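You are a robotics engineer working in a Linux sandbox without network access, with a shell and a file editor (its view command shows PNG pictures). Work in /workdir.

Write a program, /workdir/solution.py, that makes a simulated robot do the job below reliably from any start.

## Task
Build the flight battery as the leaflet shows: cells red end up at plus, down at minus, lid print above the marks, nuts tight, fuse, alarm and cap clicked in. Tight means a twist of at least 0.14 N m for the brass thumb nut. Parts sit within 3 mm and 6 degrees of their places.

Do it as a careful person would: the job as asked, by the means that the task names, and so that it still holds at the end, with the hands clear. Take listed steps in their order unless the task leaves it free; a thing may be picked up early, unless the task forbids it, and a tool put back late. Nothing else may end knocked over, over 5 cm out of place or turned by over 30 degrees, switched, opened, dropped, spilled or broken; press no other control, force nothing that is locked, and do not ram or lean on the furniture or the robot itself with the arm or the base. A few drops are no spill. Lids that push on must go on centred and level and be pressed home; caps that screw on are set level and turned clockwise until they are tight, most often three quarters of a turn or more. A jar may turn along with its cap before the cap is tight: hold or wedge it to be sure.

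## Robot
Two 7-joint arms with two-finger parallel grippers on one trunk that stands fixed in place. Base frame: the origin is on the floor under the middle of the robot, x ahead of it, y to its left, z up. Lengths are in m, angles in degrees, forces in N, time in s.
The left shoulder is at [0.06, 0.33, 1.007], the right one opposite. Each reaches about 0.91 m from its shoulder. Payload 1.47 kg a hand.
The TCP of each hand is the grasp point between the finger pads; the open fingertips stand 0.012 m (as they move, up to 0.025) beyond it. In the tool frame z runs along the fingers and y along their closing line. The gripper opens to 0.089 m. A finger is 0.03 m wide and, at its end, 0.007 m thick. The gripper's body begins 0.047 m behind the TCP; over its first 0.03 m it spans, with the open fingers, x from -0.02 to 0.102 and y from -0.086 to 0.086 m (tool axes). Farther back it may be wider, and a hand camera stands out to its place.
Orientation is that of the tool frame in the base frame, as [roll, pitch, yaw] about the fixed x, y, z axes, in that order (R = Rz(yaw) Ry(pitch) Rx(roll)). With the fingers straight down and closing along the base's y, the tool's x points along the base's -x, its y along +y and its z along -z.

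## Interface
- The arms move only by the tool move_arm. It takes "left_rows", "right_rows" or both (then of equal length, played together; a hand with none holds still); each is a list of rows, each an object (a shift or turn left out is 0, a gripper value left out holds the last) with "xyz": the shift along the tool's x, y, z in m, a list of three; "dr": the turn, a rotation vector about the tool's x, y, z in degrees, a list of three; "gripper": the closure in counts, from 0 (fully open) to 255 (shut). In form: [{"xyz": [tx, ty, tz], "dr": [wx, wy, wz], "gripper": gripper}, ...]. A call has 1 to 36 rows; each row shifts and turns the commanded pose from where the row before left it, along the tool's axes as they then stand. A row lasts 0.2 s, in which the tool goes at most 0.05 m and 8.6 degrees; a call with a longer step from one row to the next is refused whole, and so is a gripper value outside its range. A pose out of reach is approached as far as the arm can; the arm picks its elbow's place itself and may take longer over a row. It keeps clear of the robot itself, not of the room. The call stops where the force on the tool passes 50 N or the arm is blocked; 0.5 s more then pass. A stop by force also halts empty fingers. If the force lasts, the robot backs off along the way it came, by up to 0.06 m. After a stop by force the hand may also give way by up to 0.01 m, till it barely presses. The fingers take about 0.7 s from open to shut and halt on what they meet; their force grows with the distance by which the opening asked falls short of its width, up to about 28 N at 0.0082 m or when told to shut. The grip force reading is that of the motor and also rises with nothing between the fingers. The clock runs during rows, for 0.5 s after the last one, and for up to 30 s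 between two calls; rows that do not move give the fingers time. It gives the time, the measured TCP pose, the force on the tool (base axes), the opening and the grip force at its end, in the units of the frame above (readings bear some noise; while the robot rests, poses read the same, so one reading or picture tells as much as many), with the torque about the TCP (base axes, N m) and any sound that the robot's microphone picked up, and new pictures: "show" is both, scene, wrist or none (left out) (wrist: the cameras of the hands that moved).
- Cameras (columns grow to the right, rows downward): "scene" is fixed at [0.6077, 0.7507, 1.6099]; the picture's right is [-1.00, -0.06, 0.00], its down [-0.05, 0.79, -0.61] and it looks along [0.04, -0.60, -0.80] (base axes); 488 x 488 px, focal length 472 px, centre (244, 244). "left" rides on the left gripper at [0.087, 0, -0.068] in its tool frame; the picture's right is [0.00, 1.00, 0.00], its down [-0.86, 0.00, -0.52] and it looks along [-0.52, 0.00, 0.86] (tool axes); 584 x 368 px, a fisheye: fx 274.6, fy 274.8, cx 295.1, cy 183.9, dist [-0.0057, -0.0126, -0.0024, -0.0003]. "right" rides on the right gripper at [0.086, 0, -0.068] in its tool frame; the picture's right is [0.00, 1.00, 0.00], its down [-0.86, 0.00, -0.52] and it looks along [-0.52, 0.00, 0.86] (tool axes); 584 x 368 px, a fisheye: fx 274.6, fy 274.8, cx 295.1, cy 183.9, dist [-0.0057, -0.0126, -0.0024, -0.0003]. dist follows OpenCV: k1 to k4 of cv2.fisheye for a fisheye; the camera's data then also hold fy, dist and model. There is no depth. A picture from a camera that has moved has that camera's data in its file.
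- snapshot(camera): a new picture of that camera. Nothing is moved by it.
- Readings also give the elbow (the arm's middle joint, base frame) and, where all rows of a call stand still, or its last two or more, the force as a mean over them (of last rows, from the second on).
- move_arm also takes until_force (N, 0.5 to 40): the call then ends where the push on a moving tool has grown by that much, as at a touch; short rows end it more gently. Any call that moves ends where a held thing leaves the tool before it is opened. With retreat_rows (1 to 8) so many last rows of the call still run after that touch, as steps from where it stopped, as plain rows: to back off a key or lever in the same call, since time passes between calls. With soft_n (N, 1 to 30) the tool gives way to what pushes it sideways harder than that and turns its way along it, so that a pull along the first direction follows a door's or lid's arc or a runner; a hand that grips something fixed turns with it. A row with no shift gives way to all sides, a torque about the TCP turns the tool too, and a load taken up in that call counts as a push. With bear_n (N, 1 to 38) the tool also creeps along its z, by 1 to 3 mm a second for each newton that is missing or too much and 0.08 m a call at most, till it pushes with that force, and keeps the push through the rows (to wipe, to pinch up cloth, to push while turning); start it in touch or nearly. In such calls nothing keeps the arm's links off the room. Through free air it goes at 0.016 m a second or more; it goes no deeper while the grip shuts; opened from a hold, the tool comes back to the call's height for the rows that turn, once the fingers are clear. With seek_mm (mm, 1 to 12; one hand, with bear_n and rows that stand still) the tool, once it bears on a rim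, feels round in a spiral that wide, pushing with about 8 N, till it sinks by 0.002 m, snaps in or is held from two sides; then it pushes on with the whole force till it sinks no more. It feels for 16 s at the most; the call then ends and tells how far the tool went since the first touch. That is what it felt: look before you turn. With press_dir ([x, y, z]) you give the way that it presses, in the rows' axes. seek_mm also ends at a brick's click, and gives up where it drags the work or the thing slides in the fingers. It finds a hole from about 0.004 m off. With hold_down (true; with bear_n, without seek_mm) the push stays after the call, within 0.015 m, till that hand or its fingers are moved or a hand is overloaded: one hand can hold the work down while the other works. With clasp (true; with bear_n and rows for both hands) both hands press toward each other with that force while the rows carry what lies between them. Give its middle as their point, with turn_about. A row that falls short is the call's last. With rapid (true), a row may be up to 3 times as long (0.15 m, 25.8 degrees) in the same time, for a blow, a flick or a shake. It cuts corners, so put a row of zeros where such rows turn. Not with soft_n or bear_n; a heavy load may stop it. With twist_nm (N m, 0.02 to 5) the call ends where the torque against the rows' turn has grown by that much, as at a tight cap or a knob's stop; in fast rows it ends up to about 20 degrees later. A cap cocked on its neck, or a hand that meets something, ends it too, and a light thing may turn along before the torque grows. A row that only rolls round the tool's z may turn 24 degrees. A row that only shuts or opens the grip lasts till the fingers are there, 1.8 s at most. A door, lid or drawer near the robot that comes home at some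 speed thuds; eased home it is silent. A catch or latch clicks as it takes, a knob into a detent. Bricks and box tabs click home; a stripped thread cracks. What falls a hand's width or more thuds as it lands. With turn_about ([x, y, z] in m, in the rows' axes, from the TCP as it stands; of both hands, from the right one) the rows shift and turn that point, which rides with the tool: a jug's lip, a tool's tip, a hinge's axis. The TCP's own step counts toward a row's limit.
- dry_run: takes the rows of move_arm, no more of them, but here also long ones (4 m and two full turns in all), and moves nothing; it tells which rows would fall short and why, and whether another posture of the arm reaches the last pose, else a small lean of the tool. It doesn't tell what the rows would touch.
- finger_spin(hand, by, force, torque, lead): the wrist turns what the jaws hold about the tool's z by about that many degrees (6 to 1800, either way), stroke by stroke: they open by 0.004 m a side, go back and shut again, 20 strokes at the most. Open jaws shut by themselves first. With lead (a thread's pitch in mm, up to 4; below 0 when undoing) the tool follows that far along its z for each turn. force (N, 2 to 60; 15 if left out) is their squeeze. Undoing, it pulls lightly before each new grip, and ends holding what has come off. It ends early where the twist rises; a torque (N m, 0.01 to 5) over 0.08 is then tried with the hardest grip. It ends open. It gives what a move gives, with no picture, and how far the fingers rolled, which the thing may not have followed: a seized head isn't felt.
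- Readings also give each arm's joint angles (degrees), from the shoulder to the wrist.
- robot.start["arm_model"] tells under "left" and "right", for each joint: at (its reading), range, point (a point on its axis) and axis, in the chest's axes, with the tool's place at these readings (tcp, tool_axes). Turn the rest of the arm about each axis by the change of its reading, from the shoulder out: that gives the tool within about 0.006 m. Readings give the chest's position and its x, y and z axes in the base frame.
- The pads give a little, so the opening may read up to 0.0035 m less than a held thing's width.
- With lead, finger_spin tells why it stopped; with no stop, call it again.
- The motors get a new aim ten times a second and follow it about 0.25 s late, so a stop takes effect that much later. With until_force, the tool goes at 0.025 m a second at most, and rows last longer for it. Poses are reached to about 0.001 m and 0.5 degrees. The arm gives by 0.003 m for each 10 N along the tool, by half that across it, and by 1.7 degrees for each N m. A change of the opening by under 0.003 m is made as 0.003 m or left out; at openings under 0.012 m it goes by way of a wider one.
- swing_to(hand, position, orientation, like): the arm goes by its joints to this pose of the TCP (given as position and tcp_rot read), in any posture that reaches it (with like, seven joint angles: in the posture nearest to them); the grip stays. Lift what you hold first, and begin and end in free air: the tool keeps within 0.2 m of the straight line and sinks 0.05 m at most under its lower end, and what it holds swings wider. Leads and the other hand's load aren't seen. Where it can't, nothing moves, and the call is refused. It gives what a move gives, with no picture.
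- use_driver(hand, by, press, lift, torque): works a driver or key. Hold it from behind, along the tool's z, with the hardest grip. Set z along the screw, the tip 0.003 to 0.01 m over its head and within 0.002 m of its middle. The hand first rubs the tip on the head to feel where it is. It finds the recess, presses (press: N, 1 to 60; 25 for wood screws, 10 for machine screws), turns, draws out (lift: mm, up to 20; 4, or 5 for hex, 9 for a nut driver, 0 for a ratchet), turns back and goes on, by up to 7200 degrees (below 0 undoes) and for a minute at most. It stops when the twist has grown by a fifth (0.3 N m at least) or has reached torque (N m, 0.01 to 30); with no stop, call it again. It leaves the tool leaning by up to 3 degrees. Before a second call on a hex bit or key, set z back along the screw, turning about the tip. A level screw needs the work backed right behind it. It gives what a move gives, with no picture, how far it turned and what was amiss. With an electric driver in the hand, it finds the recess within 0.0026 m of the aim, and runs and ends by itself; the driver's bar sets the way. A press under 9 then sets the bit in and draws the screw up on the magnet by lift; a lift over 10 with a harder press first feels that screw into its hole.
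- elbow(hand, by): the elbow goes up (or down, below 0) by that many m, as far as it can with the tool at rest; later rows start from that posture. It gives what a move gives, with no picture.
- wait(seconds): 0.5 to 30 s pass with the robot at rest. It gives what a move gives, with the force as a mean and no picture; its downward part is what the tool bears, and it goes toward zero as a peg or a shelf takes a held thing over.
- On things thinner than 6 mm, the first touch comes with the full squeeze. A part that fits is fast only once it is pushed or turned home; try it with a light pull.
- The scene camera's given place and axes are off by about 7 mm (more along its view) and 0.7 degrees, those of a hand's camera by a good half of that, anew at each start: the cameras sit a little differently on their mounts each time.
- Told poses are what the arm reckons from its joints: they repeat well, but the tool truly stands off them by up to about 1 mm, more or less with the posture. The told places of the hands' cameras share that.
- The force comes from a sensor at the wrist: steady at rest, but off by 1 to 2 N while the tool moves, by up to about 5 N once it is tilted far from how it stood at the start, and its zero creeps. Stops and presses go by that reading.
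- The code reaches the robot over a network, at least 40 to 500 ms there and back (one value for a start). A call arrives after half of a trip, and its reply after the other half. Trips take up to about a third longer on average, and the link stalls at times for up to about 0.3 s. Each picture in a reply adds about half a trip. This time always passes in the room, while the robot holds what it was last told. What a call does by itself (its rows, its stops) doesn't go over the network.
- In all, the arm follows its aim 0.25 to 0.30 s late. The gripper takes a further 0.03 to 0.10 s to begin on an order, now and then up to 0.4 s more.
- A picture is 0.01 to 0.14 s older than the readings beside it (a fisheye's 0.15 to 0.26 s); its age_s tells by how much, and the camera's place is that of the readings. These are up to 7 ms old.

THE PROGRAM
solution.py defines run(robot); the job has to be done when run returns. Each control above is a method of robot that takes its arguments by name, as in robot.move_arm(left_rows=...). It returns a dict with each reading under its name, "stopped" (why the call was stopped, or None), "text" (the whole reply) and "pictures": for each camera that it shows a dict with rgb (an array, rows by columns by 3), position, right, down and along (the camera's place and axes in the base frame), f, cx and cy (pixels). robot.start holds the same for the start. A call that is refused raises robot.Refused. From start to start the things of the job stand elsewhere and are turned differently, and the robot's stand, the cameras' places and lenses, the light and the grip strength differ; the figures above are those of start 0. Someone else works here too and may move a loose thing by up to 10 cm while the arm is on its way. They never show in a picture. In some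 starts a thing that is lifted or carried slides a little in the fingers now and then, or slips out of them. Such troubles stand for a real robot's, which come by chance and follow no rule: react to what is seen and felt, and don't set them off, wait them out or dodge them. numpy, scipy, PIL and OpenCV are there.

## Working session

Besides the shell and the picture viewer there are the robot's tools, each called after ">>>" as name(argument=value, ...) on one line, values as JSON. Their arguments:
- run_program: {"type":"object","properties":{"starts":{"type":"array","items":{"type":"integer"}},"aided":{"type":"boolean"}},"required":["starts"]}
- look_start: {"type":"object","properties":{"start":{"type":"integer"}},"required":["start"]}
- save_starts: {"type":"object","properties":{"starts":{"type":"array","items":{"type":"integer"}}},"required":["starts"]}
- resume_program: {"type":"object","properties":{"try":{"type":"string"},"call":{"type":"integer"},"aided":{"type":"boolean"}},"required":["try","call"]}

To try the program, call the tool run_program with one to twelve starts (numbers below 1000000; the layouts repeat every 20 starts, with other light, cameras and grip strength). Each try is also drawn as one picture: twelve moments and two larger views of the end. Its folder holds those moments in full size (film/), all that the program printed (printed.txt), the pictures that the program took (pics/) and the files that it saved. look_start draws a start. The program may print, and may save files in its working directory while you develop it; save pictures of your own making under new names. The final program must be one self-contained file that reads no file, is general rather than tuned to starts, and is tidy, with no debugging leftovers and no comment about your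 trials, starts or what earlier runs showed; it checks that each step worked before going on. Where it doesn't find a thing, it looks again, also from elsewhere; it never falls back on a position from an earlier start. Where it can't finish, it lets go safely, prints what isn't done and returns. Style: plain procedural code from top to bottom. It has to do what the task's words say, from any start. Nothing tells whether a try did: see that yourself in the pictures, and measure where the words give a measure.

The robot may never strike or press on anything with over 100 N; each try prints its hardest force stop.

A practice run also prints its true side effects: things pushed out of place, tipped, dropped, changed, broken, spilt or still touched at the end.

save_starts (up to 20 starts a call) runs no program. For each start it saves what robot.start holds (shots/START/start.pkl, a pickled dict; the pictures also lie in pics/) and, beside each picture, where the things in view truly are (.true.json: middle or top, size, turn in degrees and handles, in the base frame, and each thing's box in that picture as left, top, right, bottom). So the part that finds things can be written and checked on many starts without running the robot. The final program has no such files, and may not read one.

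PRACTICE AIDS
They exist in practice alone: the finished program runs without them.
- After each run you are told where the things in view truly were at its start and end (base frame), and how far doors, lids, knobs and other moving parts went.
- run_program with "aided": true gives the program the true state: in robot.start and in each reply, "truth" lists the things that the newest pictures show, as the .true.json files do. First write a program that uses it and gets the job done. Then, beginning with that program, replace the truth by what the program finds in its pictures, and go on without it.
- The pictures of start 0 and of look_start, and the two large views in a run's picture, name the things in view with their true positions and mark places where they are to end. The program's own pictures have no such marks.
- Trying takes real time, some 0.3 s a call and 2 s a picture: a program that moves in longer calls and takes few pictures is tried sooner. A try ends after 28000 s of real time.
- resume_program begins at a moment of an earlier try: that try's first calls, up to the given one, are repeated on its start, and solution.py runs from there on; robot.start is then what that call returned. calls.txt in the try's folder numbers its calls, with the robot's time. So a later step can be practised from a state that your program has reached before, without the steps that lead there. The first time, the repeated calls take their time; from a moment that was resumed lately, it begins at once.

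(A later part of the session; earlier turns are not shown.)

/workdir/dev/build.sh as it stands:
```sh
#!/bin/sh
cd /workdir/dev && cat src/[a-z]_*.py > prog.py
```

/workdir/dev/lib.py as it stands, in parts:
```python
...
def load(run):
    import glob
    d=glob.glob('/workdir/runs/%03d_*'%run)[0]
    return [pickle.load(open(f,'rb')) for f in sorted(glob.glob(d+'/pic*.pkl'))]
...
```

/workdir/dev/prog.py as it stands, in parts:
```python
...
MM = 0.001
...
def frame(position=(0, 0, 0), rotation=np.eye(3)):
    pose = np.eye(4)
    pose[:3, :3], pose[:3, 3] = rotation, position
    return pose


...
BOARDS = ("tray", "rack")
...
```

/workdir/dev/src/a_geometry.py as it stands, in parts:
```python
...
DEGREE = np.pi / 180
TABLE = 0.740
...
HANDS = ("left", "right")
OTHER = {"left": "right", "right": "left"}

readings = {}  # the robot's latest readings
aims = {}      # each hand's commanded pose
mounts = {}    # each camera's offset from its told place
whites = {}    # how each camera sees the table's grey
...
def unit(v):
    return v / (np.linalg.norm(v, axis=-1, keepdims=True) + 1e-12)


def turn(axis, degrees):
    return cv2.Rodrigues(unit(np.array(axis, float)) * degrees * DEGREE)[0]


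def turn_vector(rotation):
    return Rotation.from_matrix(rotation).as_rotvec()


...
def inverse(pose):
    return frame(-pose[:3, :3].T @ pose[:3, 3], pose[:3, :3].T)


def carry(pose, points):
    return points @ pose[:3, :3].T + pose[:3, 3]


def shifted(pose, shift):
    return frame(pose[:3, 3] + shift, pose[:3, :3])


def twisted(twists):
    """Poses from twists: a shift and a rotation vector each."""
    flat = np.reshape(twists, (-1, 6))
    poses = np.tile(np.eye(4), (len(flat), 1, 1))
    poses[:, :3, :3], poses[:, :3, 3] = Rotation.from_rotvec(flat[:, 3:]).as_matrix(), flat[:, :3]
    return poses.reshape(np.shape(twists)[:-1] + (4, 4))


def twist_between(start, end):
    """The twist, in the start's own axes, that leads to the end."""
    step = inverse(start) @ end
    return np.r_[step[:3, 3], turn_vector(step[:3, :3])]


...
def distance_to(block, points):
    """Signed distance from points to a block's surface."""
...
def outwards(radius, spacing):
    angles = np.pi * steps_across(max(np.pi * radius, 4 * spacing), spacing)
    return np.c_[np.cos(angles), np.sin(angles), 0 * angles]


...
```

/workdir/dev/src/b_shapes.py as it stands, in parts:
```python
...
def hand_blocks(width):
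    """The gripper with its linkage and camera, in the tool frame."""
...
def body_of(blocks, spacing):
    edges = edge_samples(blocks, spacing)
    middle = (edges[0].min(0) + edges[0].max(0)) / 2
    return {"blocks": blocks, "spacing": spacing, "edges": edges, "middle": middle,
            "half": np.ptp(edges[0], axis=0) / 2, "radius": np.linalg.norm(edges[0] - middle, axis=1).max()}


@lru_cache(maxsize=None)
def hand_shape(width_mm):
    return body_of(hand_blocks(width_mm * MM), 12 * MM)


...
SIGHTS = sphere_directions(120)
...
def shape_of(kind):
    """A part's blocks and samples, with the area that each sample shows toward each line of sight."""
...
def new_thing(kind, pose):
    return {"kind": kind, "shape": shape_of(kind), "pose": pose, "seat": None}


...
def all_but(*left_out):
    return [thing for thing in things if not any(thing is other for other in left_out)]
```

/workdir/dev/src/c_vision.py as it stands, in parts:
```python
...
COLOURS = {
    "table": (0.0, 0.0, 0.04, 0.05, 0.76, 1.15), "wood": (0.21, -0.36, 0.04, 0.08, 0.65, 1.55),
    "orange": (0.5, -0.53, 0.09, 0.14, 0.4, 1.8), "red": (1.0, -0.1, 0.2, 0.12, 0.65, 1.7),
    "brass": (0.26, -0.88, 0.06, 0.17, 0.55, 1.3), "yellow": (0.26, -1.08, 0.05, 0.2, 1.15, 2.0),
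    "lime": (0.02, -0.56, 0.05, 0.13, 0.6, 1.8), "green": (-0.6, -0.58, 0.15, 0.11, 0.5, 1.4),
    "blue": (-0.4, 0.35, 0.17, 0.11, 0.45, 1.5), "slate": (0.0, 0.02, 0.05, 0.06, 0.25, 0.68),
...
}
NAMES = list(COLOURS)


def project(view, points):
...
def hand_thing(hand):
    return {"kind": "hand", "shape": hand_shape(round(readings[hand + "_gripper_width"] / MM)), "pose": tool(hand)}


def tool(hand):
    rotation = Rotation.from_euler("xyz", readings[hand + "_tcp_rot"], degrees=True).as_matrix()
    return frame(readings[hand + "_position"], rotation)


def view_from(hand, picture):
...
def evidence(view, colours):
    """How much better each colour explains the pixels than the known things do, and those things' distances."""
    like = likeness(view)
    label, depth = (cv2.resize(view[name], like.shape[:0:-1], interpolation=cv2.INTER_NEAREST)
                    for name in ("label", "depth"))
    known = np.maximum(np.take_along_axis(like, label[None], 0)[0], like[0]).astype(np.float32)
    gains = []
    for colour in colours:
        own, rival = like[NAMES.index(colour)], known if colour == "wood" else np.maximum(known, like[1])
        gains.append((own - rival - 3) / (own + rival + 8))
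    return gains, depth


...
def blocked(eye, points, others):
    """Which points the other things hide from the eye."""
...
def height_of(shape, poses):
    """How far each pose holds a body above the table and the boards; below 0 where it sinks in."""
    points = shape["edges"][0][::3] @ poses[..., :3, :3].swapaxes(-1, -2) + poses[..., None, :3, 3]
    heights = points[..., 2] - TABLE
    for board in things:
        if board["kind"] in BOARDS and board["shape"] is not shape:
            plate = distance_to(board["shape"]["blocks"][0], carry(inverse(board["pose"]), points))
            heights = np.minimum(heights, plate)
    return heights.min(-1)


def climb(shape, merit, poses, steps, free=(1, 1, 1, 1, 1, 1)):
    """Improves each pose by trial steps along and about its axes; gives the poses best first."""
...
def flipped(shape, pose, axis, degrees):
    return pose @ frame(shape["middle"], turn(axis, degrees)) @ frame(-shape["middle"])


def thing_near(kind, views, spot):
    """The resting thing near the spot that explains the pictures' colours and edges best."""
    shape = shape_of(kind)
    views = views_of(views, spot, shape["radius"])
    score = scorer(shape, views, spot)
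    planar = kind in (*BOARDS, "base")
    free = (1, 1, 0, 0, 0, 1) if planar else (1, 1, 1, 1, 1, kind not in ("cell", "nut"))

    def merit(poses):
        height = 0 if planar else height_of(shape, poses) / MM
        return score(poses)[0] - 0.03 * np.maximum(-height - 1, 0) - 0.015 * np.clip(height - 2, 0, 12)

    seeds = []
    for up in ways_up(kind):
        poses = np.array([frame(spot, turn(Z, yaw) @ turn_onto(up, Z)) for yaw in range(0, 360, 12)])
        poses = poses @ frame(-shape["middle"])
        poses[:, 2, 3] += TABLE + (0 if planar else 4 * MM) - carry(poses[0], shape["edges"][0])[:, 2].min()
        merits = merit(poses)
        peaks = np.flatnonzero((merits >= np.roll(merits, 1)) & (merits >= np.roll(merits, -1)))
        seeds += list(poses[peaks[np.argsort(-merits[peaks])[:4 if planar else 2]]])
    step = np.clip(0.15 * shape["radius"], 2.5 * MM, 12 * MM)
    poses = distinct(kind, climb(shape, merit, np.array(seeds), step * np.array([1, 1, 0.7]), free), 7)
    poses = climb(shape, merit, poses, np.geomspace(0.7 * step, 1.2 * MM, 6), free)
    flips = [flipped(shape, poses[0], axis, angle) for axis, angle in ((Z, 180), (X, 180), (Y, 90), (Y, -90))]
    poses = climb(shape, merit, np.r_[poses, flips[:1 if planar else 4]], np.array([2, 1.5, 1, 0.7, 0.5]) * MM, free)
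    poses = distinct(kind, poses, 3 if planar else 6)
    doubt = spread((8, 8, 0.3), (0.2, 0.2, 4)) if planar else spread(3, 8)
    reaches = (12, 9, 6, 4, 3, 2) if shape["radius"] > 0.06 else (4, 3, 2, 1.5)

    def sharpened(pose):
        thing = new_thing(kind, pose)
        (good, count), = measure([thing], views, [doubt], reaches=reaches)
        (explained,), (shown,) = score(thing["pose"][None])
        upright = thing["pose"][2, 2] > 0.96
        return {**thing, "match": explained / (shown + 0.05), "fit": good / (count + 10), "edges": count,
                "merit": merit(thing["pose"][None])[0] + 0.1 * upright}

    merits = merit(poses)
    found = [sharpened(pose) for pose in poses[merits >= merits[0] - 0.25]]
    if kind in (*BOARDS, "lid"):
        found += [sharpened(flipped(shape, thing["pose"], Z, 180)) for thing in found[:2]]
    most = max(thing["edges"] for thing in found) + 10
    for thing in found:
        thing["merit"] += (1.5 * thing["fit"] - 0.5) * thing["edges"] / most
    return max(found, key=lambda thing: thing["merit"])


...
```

View /workdir/dev/a.png

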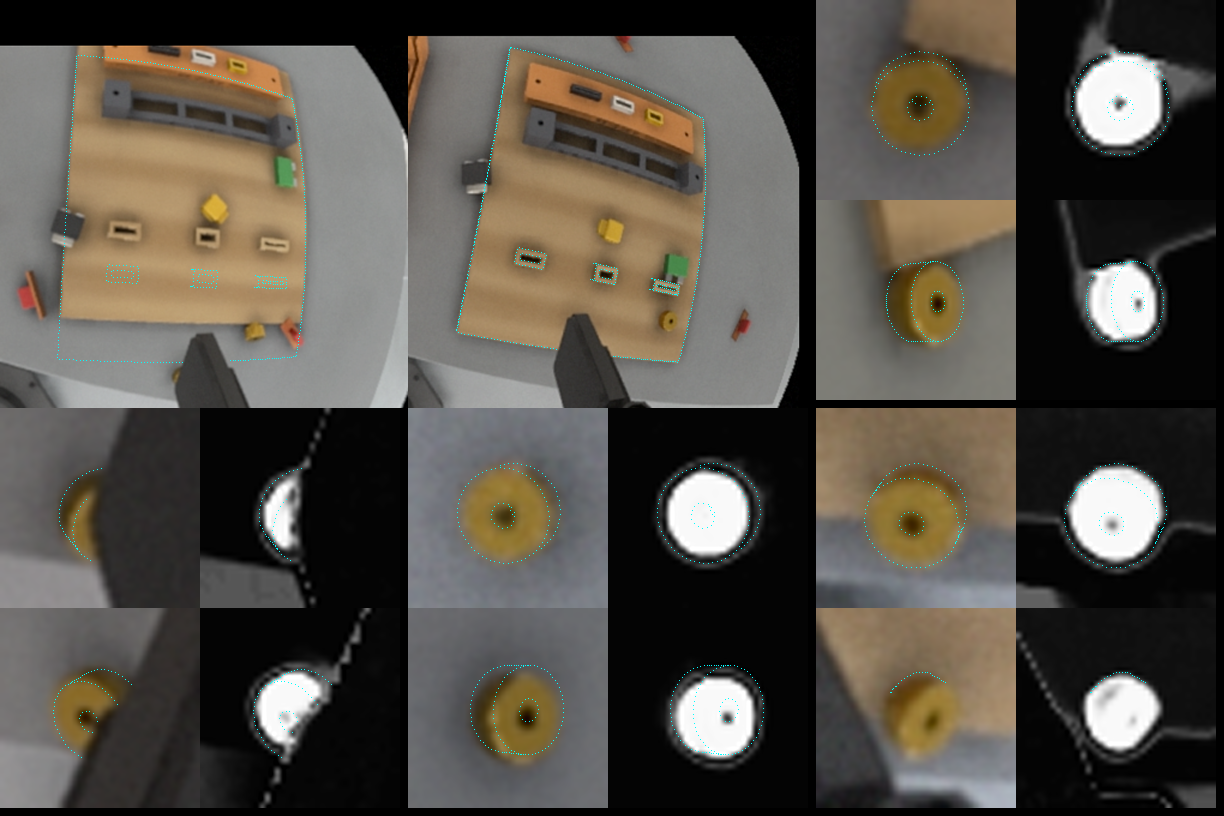

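```bash
cd /workdir/dev && python - <<'E'
s=open('src/c_vision.py').read()
s=s.replace('''        own, rival = like[NAMES.index(colour)], known if colour == "wood" else np.maximum(known, like[1])
        gains.append((own - rival - 3) / (own + rival + 8))
''','''        own, rival = like[NAMES.index(colour)], known if colour == "wood" else np.maximum(known, like[1]) + 3
        gain = (own - rival) / (own + rival + 5)
        # Blur takes about a pixel off each coloured patch.
        gains.append(gain if colour in ("slate", "black", "wood") else cv2.dilate(gain, CROSS))
''').replace('NAMES = list(COLOURS)\n','NAMES = list(COLOURS)\nCROSS = cv2.getStructuringElement(cv2.MORPH_CROSS, (3, 3))\n')
s=s.replace('''    flips = [flipped(shape, poses[0], axis, angle) for axis, angle in ((Z, 180), (X, 180), (Y, 90), (Y, -90))]
    poses = climb(shape, merit, np.r_[poses, flips[:1 if planar else 4]], np.array([2, 1.5, 1, 0.7, 0.5]) * MM, free)
''','''    if long:
        variants = [poses[0] @ frame(X * shift * MM) for shift in (-50, -25, 25, 50)]
    else:
        variants = [flipped(shape, poses[0], *way) for way in ((Z, 180), (X, 180), (Y, 90), (Y, -90))]
    poses = climb(shape, merit, np.r_[poses, variants], np.array([3, 2, 1.5, 1, 0.7, 0.5]) * MM, free)
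''').replace('''if shape["radius"] > 0.06 else (4, 3, 2, 1.5)''','if long else (4, 3, 2, 1.5)').replace('''    planar = kind in (*BOARDS, "base")
''','''    planar, long = kind in (*BOARDS, "base"), shape["radius"] > 0.06
''').replace('''(1.5 * thing["fit"] - 0.5) * thing["edges"] / most''','''(2 * thing["fit"] - 0.8) * thing["edges"] / most''')
open('src/c_vision.py','w').write(s)
E
./build.sh; python t3.py 'range(0,10)' > o1 2>&1 & python t3.py 'range(10,20)' > o2 2>&1; wait; cat o1 o2 | grep -v '\[ *-\?[0-9]*\.[0-9 ]* .*\..*\..*\..*\..*\..*\]$'
```

```text
0 11s 
1 10s nut ERR[-3.  2.  2.] tilt67/0 m0.68 f0.55
2 11s nut ERR[1. 1. 3.] tilt152/0 m0.64 f0.68
3 10s nut ERR[-1.  0.  4.] tilt173/0 m0.63 f0.73
4 10s nut ERR[-0. -1.  5.] tilt121/0 m0.75 f0.64; alarm m0.32 f0.83
5 9s 
6 9s cell ERR[  4. -10.   1.] tilt19/0 m0.64 f0.85; nut ERR[1. 1. 4.] tilt165/0 m0.82 f0.69
7 10s nut ERR[-1.  2.  0.] tilt138/57 m0.66 f0.53
8 11s panel ERR[ 1.  0. 12.] tilt3/1 m0.76 f0.72; nut ERR[0. 2. 3.] tilt113/0 m0.85 f0.58; alarm m0.33 f0.48
9 10s nut ERR[-2. -0.  2.] tilt168/0 m0.72 f0.64; nut ERR[-1. -1.  2.] tilt83/0 m0.69 f0.63
10 11s nut ERR[-0. -1.  1.] tilt14/0 m0.78 f0.76
11 11s nut ERR[0. 1. 2.] tilt92/0 m0.75 f0.58
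12 11s nut ERR[-1. -0.  4.] tilt80/0 m0.74 f0.62
13 10s panel ERR[ 1. -1. 10.] tilt4/1 m0.73 f0.53
14 10s nut ERR[-1.  1.  3.] tilt154/0 m0.65 f0.67; nut ERR[-1. -1.  3.] tilt97/0 m0.70 f0.66
15 11s tray m0.56 f0.27
16 11s nut ERR[0. 3. 1.] tilt103/0 m0.70 f0.55; alarm m0.52 f0.40
17 11s 
18 10s 
19 9s nut ERR[-2. -2.  1.] tilt172/0 m0.65 f0.65
```

```bash
cd /workdir/dev && python - <<'E'
s=open('src/a_geometry.py').read()
s=s.replace('''readings = {}  # the robot's latest readings
aims = {}      # each hand's commanded pose
''','''readings = {}  # the robot's latest readings
holding = {}   # for a hand that holds something: the thing and its pose in the tool frame
''')
open('src/a_geometry.py','w').write(s)
s=open('src/b_shapes.py').read()
s=s.replace('''    return {"blocks": blocks, "spacing": spacing, "edges": edges, "middle": middle,
''','''    corners = [block["mid"] + block["half"] * np.array(place) for block in blocks if block["colour"] != "hole"
               for place in ([out + end for out in outwards(1, 0.4) for end in (Z, -Z)] if block["round"]
                             else product((-1, 1), repeat=3))]
    return {"blocks": blocks, "spacing": spacing, "edges": edges, "middle": middle,
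            "corners": np.r_[corners, edges[0][::7]],
''')
s=s.replace('''def hand_shape(width_mm):
    return body_of(hand_blocks(width_mm * MM), 12 * MM)''','''def hand_shape(width_mm):
    shape = body_of(hand_blocks(width_mm * MM), 12 * MM)
    return {**shape, "skin": np.r_[shape["corners"], shape["edges"][0]]}''')
s=s.replace('return {"kind": kind, "shape": shape_of(kind), "pose": pose, "seat": None}','return {"kind": kind, "shape": shape_of(kind), "pose": pose}')
open('src/b_shapes.py','w').write(s)
s=open('src/c_vision.py').read()
s=s.replace('points = shape["edges"][0][::3] @ poses','points = shape["corners"] @ poses').replace('0.015 * np.clip(height - 2, 0, 12)','0.025 * np.clip(height - 1.5, 0, 8)')
open('src/c_vision.py','w').write(s)
E
cat > src/d_motion.py <<'E'
# ---------------------------------------------------------------- the arms

def joints(hand):
    return np.array(readings[hand + "_joint angles"], float)


def shoulder(hand):
    return np.add(readings["chest position"], readings["arm_model"][hand]["point"][0])


def chain(hand, angles):
    """For rows of joint angles: the tool's poses, and a point on each joint's axis with that axis."""
    model = readings["arm_model"][hand]
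    poses = np.tile(frame(readings["chest position"], np.transpose(readings["chest axes"])), (len(angles), 1, 1))
    axes, points = unit(np.array(model["axis"])), np.array(model["point"])
    turns = twisted(np.pad((angles - model["at"])[..., None] * DEGREE * axes, ((0, 0), (0, 0), (3, 0))))
    turns[..., :3, 3] = points - np.einsum("nkij,kj->nki", turns[..., :3, :3], points)
    pivots, directions = np.zeros((2, len(angles), 7, 3))
    for k in range(7):
        pivots[:, k], directions[:, k] = poses[:, :3] @ np.r_[points[k], 1], poses[:, :3, :3] @ axes[k]
        poses = poses @ turns[:, k]
    return poses @ frame(model["tcp"], np.transpose(model["tool_axes"])), pivots, directions


def stretch(hand, poses):
    """The share of its length that the arm needs for these tool poses."""
    along = poses[..., :3, 2]
    flange = poses[..., :3, 3] - 0.247 * along - shoulder(hand)
    depth = (flange * along).sum(-1)
    return np.hypot(depth, np.linalg.norm(flange - depth[..., None] * along, axis=-1) - 0.076) / 0.649


def solve_joints(hand, poses, angles):
    """Joint angles for the poses from these first guesses, with the elbow up, and which of them succeeded."""
    limits = np.array(readings["arm_model"][hand]["range"]) + (7, -7)
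    for step in range(32):
        reached, pivots, axes = chain(hand, angles)
        error = np.c_[poses[:, :3, 3] - reached[:, :3, 3],
                      0.2 * turn_vector(poses[:, :3, :3] @ reached[:, :3, :3].swapaxes(1, 2))]
        slopes = np.concatenate([np.cross(axes, reached[:, None, :3, 3] - pivots), 0.2 * axes], 2) * DEGREE
        wish = np.zeros_like(angles)
        if step < 22:
            wish[:, 2], wish[:, 6] = -0.4 * angles[:, 2], np.clip(angles[:, 6], -155, 155) - angles[:, 6]
        rest = error - np.einsum("nk,nki->ni", wish, slopes)
        change = wish + (slopes @ np.linalg.solve(slopes.swapaxes(1, 2) @ slopes + 3e-8 * np.eye(6), rest[..., None]))[..., 0]
        largest = np.abs(change).max(1, keepdims=True)
        if largest.max() < 0.05:
            break
        angles = np.clip(angles + change * 25 / np.maximum(largest, 25), *limits.T)
    return angles, np.linalg.norm(error, axis=1) < MM


def posture(hand, pose):
    """An easy posture for a tool pose, or None."""
    if stretch(hand, pose) > 0.992:
        return None
    out = pose[:3, 3] - 0.247 * pose[:3, 2] - shoulder(hand)
    heading = np.arctan2(out[1], out[0]) / DEGREE * readings["arm_model"][hand]["axis"][0][2]
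    lean = np.arcsin(pose[:3, 2] @ unit(out * (1, 1, 0))) / DEGREE
    guess = np.array([heading, 15, 0, 95, 0, 70 - lean, 0])
    (reached,), _, (axes,) = chain(hand, guess[None])
    left = reached[:3, :3].T @ pose[:3, :3]
    roll = np.arctan2(left[1, 0] - left[0, 1], left[0, 0] + left[1, 1]) / DEGREE * np.sign(axes[6] @ reached[:3, 2])
    rolls = [roll] if abs(roll) < 120 else [roll, roll - 360 * np.sign(roll)]
    angles, solved = solve_joints(hand, np.array([pose] * len(rolls)),
                                  np.array([np.r_[guess[:6], np.clip(roll, -160, 160)] for roll in rolls]))
    return min(angles[solved], key=strain, default=None)


def strain(angles):
    """A cost for a posture that is twisted, stretched or near a joint's end."""
    return (abs(angles[2]) + max(abs(angles[4]) - 60, 0) + 2 * max(abs(angles[6]) - 140, 0)
            + max(50 - angles[3], 0) + max(angles[3] - 155, 0)) / 30


def arm_balls(hand, angles):
    """Centres and radii of balls that cover an arm from its elbow to the gripper."""
    (pose,), (pivots,), _ = chain(hand, angles[None])
    centres = np.r_[np.linspace(pivots[3], pivots[5], 6), carry(pose, np.outer((-0.19, -0.25), Z))]
    return centres, np.array([0.075, 0.065, 0.06, 0.06, 0.06, 0.07, 0.05, 0.055])


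# ---------------------------------------------------------------- keeping clear

def cloud_of(bodies):
    return np.concatenate([np.zeros((0, 3))] + [carry(body["pose"], body["shape"]["skin"]) for body in bodies])


def obstacles(hand, *left_out):
    """Points on all that a hand must keep off, the other arm included."""
    centres, radii = arm_balls(OTHER[hand], joints(OTHER[hand]))
    arm = (centres[:, None] + radii[:, None, None] * SIGHTS[::2]).reshape(-1, 3)
    held = holding[hand][:1] if hand in holding else ()
    return np.r_[cloud_of(all_but(*left_out, *held) + [hand_thing(OTHER[hand])]), arm]


def gap(shape, pose, cloud, enough=0.04):
    """The room between a body and a cloud of points, up to what is enough."""
    points = carry(inverse(pose), cloud)
    points = points[(np.abs(points - shape["middle"]) < shape["half"] + enough).all(1)]
    return min([enough] + [distance_to(block, points).min() for block in shape["blocks"]
                           if len(points) and block["colour"] != "hole"])


def arm_gap(hand, angles, cloud):
    centres, radii = arm_balls(hand, angles)
    apart = np.sqrt(((cloud[::3, None] - centres) ** 2).sum(2).min(0))
    return (np.minimum(apart, centres[:, 2] - TABLE) - radii).min()


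def room_at(hand, pose, cloud):
    """The room round a hand and what it holds at a tool pose."""
    bodies = [(hand_thing(hand)["shape"], pose)]
    if hand in holding:
        bodies.append((holding[hand][0]["shape"], pose @ holding[hand][1]))
    return min(min(gap(shape, at, cloud), height_of(shape, at)) for shape, at in bodies)


# ---------------------------------------------------------------- moving

def note(reply):
    """Takes in a reply's readings; what a hand holds goes along with it."""
    readings.update({name: value for name, value in reply.items() if name != "pictures"})
    for hand, (thing, in_hand) in holding.items():
        thing["pose"] = tool(hand) @ in_hand
    return reply


def rows_between(start, end, pace):
    twist = twist_between(start, end)
    count = int(max(np.linalg.norm(twist[:3]) / pace, np.linalg.norm(twist[3:]) / DEGREE / 7)) + 1
    step = twist / count
    return [{"xyz": (step[:3] @ twisted(step * k)[:3, :3]).tolist(), "dr": (step[3:] / DEGREE).tolist()}
            for k in range(count)]


def move(robot, hand, *poses, pace=0.03, **guard):
    """Moves the tool straight through the poses; gives why it stopped early, or None."""
    path = [tool(hand), *poses]
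    rows = [row for start, end in zip(path, poses) for row in rows_between(start, end, pace)]
    for first in range(0, len(rows), 36):
        stopped = note(robot.move_arm(**{hand + "_rows": rows[first:first + 36]}, **guard))["stopped"]
        if stopped:
            return stopped
    return None


def set_opening(robot, hand, width):
    counts = np.interp(-width / MM, (-88.8, -66.8, -44, -22.1, -12, 0), (0, 64, 128, 192, 220, 255))
    note(robot.move_arm(**{hand + "_rows": [{"gripper": round(counts)}]}))


def raised(hand, pose, height):
    """A pose that much higher, and nearer to the shoulder where the arm would be too short."""
    pose = shifted(pose, height * Z)
    inward = unit((shoulder(hand) - pose[:3, 3]) * (1, 1, 0))
    return shifted(pose, inward * min(height, 0.7 * max(stretch(hand, pose) - 0.97, 0)))


def straight_is_clear(hand, start, end, cloud, margin):
    twist = twist_between(start, end)
    count = int(np.linalg.norm(twist[:3]) / 0.02 + np.linalg.norm(twist[3:]) / DEGREE / 8) + 1
    return all(room_at(hand, start @ twisted(twist * k / count), cloud) > margin for k in range(1, count))


def swing_is_clear(hand, start, end, cloud):
    count = int(np.abs(end - start).max() / 5) + 4
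    path = np.linspace(start, end, count)
    return all(room_at(hand, pose, cloud) > 0.022 and arm_gap(hand, angles, cloud) > 0.005
               for angles, pose in zip(path, chain(hand, path)[0]))


def route(hand, goal):
    """A clear way to a pose: where to rise to, where to swing to and in which posture. None if there is none."""
    start, cloud = tool(hand), obstacles(hand)
    margin = min(room_at(hand, start, cloud), room_at(hand, goal, cloud), 0.012) - 3 * MM
    final = posture(hand, goal)
    if final is None:
        return None
    if (np.abs(final - joints(hand)).max() < 25 and np.linalg.norm(twist_between(start, goal)[3:]) < 25 * DEGREE
            and straight_is_clear(hand, start, goal, cloud, margin)):
        return start, None, None
    for rise, drop in sorted(product((0, 0.04, 0.09, 0.15, 0.22), repeat=2), key=lambda pair: sum(pair) + max(pair)):
        ends = np.array([raised(hand, start, rise), raised(hand, goal, drop)])
        if min(room_at(hand, end, cloud) for end in ends) < 0.025:
            continue
        angles, solved = solve_joints(hand, ends, np.array([joints(hand), final]))
        if (solved.all() and swing_is_clear(hand, angles[0] if rise else joints(hand), angles[1], cloud)
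                and straight_is_clear(hand, start, ends[0], cloud, margin)
                and straight_is_clear(hand, ends[1], goal, cloud, margin)):
            return ends[0], ends[1], angles[1]
    return None


def apart(one, other):
    return np.linalg.norm(one[:3, 3] - other[:3, 3])


def travel(robot, hand, goal, make_way=True):
    """Brings the tool to a pose through free air; the other arm steps aside if it has to."""
    way = route(hand, goal)
    if way is None:
        other = OTHER[hand]
        return (make_way and other not in holding and not is_parked(other) and park(robot, other)
                and travel(robot, hand, goal, False))
    rise, top, angles = way
    if apart(rise, tool(hand)) > MM and move(robot, hand, rise):
        return False
    if top is not None:
        euler = Rotation.from_matrix(top[:3, :3]).as_euler("xyz", degrees=True)
        try:
            reply = robot.swing_to(hand=hand, position=top[:3, 3].tolist(), orientation=euler.tolist(),
                                   like=angles.tolist())
        except robot.Refused:
            return False
        if note(reply)["stopped"]:
            return False
    if (top is None or apart(top, goal) > MM) and move(robot, hand, goal):
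        return False
    return apart(tool(hand), goal) < 4 * MM


def pointing(heading, lean, roll=0):
    """The fingers down and leaning toward a heading; with no roll the camera is on that side."""
    return turn(Z, heading) @ turn(Y, -lean) @ np.diag([1.0, -1, -1]) @ turn(Z, roll)


def parking(hand):
    return frame((0.42, 0.5 * np.sign(shoulder(hand)[1]), 1.0), pointing(0, 15))


def is_parked(hand):
    return apart(tool(hand), parking(hand)) < 0.02


def park(robot, hand):
    return is_parked(hand) or travel(robot, hand, parking(hand), False)


# ---------------------------------------------------------------- looking

CAMERA = frame((0.0865, 0, -0.068), np.transpose([(0, 1, 0), (-0.8556, 0, -0.5177), (-0.5177, 0, 0.8556)]))


def pictures(robot, *hands):
    """Fresh pictures from the hands' cameras, taken at rest."""
    note(robot.wait(seconds=0.5))
    return [view_from(hand, robot.snapshot(camera=hand)["pictures"][hand]) for hand in hands]


def aimed(rotation, spot, distance, above=0):
    """The tool pose whose camera sees the spot at a distance, so many degrees above the picture's middle."""
    return frame(spot - rotation @ carry(CAMERA, turn(X, above) @ Z * distance), rotation)


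def viewpoints(hand, spot, distance, wish, marks=None, others=()):
    """Tool poses with room, best first, from which the camera sees the marks. The wish gives the cost of
    each direction from the spot to the camera."""
    out = spot - shoulder(hand)
    ahead = np.arctan2(out[1], out[0]) / DEGREE
    rotations = [pointing(ahead, 0, roll) for roll in range(-150, 151, 30)]
    rotations += [pointing(ahead + side, lean, roll) for side in range(-90, 91, 18)
                  for lean in (20, 35, 50, 65, 78) for roll in ((0, -45, 45, -90, 90) if lean < 40 else (0,))]
    poses = np.array([aimed(rotation, spot, distance * scale, 5) for rotation in rotations for scale in (1, 1.25, 1.6)])
    eyes = (poses @ CAMERA)[:, :3, 3]
    turning = np.linalg.norm(turn_vector(poses[:, :3, :3] @ tool(hand)[:3, :3].T), axis=1)
    costs = wish(unit(eyes - spot)) + 3 * np.linalg.norm(eyes - spot, axis=1) / distance + 0.3 * turning
    cloud, marks = obstacles(hand), spot[None] if marks is None else marks
    for k in np.argsort(costs):
        if (stretch(hand, poses[k]) < 0.98 and room_at(hand, poses[k], cloud) > 0.025
                and blocked(eyes[k], marks, others).mean() < 0.5):
            angles = posture(hand, poses[k])
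            if angles is not None and strain(angles) < 2 and arm_gap(hand, angles, cloud) > 0.02:
                yield poses[k]


def take_viewpoint(robot, hand, poses):
    return any(travel(robot, hand, pose, False) for _, pose in zip(range(5), poses))


E
./build.sh; cat > t6.py <<'E'
from off import *
st=pickle.load(open('/workdir/shots/0/start.pkl','rb')); print([k for k in st if k not in('pictures','text')]); note(st)
for h in HANDS:
    print(chain(h,joints(h)[None])[0][0][:3,3],readings[h+'_position']); t0=time.time(); s=1 if h=='left' else -1
    for p,R in [((.58,.05*s,.95),pointing(0,0,90)),((.58,.05*s,.95),pointing(0,0,-90)),((.58,.3*s,.78),pointing(0,0,170)),((.58,.3*s,.78),pointing(0,0,150)),((.88,.25*s,.76),pointing(0,40)),((.57,0,.87),pointing(0,60)),((.57,0,.87),pointing(0,75)),((.57,.3*s,.77),pointing(90*s,50)),((.77,.3*s,.77),pointing(0,0))]:
        q=posture(h,frame(p,R)); print(p,round(stretch(h,frame(p,R)),3),None if q is None else (q.round(),round(strain(q),1)))
    print(time.time()-t0)
E
python t6.py
```

```text
['stopped', 'time', 'left_position', 'left_tcp_rot', 'left_contact_force', 'left_wrist_torque', 'left_gripper_width', 'left_grip_force', 'left_joint angles', 'left_elbow', 'right_position', 'right_tcp_rot', 'right_contact_force', 'right_wrist_torque', 'right_gripper_width', 'right_grip_force', 'right_joint angles', 'right_elbow', 'chest position', 'chest axes', 'arm_model']
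[0.42 0.2  1.06] [0.4182, 0.198, 1.0593]
(0.58, 0.05, 0.95) 0.845 (array([ 28.,  24.,  -0.,  88.,   0.,  68., -62.]), np.float64(0.0))
(0.58, 0.05, 0.95) 0.845 (array([ 28.,  24.,  -0.,  88.,   0.,  68., 118.]), np.float64(0.0))
(0.58, 0.3, 0.78) 0.686 (array([  -5.,   26.,    9.,  117.,   -6.,   38., -162.]), np.float64(1.8))
(0.58, 0.3, 0.78) 0.686 (array([   3.,   25.,   -0.,  117.,    0.,   38., -147.]), np.float64(0.4))
(0.88, 0.25, 0.76) 0.95 (array([  7.,  70.,  -2.,  59., -10.,  11.,  16.]), np.float64(0.1))
(0.57, 0, 0.87) 0.593 (array([  41.,   21.,   -1.,  121., -110.,   37.,  138.]), np.float64(1.7))
(0.57, 0, 0.87) 0.584 (array([  46.,   25.,   -1.,  124., -123.,   55.,  153.]), np.float64(3.0))
(0.57, 0.3, 0.77) 0.75 (array([ 21.,  40.,  -0., 103., -49.,  70., 143.]), np.float64(0.2))
(0.77, 0.3, 0.77) 0.978 (array([ 2., 66.,  0., 47.,  0., 67.,  2.]), np.float64(0.1))
0.06480908393859863
[ 0.41 -0.22  1.09] [0.4093, -0.2155, 1.0927]
(0.58, -0.05, 0.95) 0.845 (array([ 28.,  24.,   0.,  88.,   0.,  68., 118.]), np.float64(0.0))
(0.58, -0.05, 0.95) 0.845 (array([ 28.,  24.,   0.,  88.,   0.,  68., -62.]), np.float64(0.0))
(0.58, -0.3, 0.78) 0.686 (array([ 17.,  26., -14., 116.,  10.,  38., 166.]), np.float64(2.2))
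(0.58, -0.3, 0.78) 0.686 (array([  3.,  25.,   0., 117.,   0.,  38., 153.]), np.float64(0.9))
(0.88, -0.25, 0.76) 0.95 (array([  7.,  70.,  -2.,  59., -10.,  12.,  16.]), np.float64(0.1))
(0.57, 0, 0.87) 0.593 (array([  41.,   21.,   -1.,  121., -110.,   37.,  138.]), np.float64(1.7))
(0.57, 0, 0.87) 0.584 (array([  46.,   25.,   -1.,  124., -123.,   55.,  153.]), np.float64(3.0))
(0.57, -0.3, 0.77) 0.75 (array([ 21.,  40.,  -0., 103., -49.,  70., 143.]), np.float64(0.2))
(0.77, -0.3, 0.77) 0.978 (array([ 2., 66.,  0., 47.,  0., 67.,  2.]), np.float64(0.1))
0.05628657341003418
```

```bash
cd /workdir; ls dev dev/src; wc dev/src/*
```

```text
dev:
__pycache__
a.png
b.png
build.sh
c.png
cal6.pkl
colours.pkl
d.png
d1.py
d2.py
d3.py
d4.py
dims.py
fcal.pkl
finger.py
fitdims.py
kin.py
lib.py
o1
o2
off.py
prog.py
sheet.py
sheet0.png
sheet1.png
sheet2.png
sheet3.png
sheet4.png
src
t1.py
t2.py
t3.py
t4.py
t5.py
t6.py

dev/src:
a_geometry.py
b_shapes.py
c_vision.py
d_motion.py
  234  1351  9908 dev/src/a_geometry.py
  121   839  6228 dev/src/b_shapes.py
  430  2887 23245 dev/src/c_vision.py
  280  1617 13098 dev/src/d_motion.py
 1065  6694 52479 total
```

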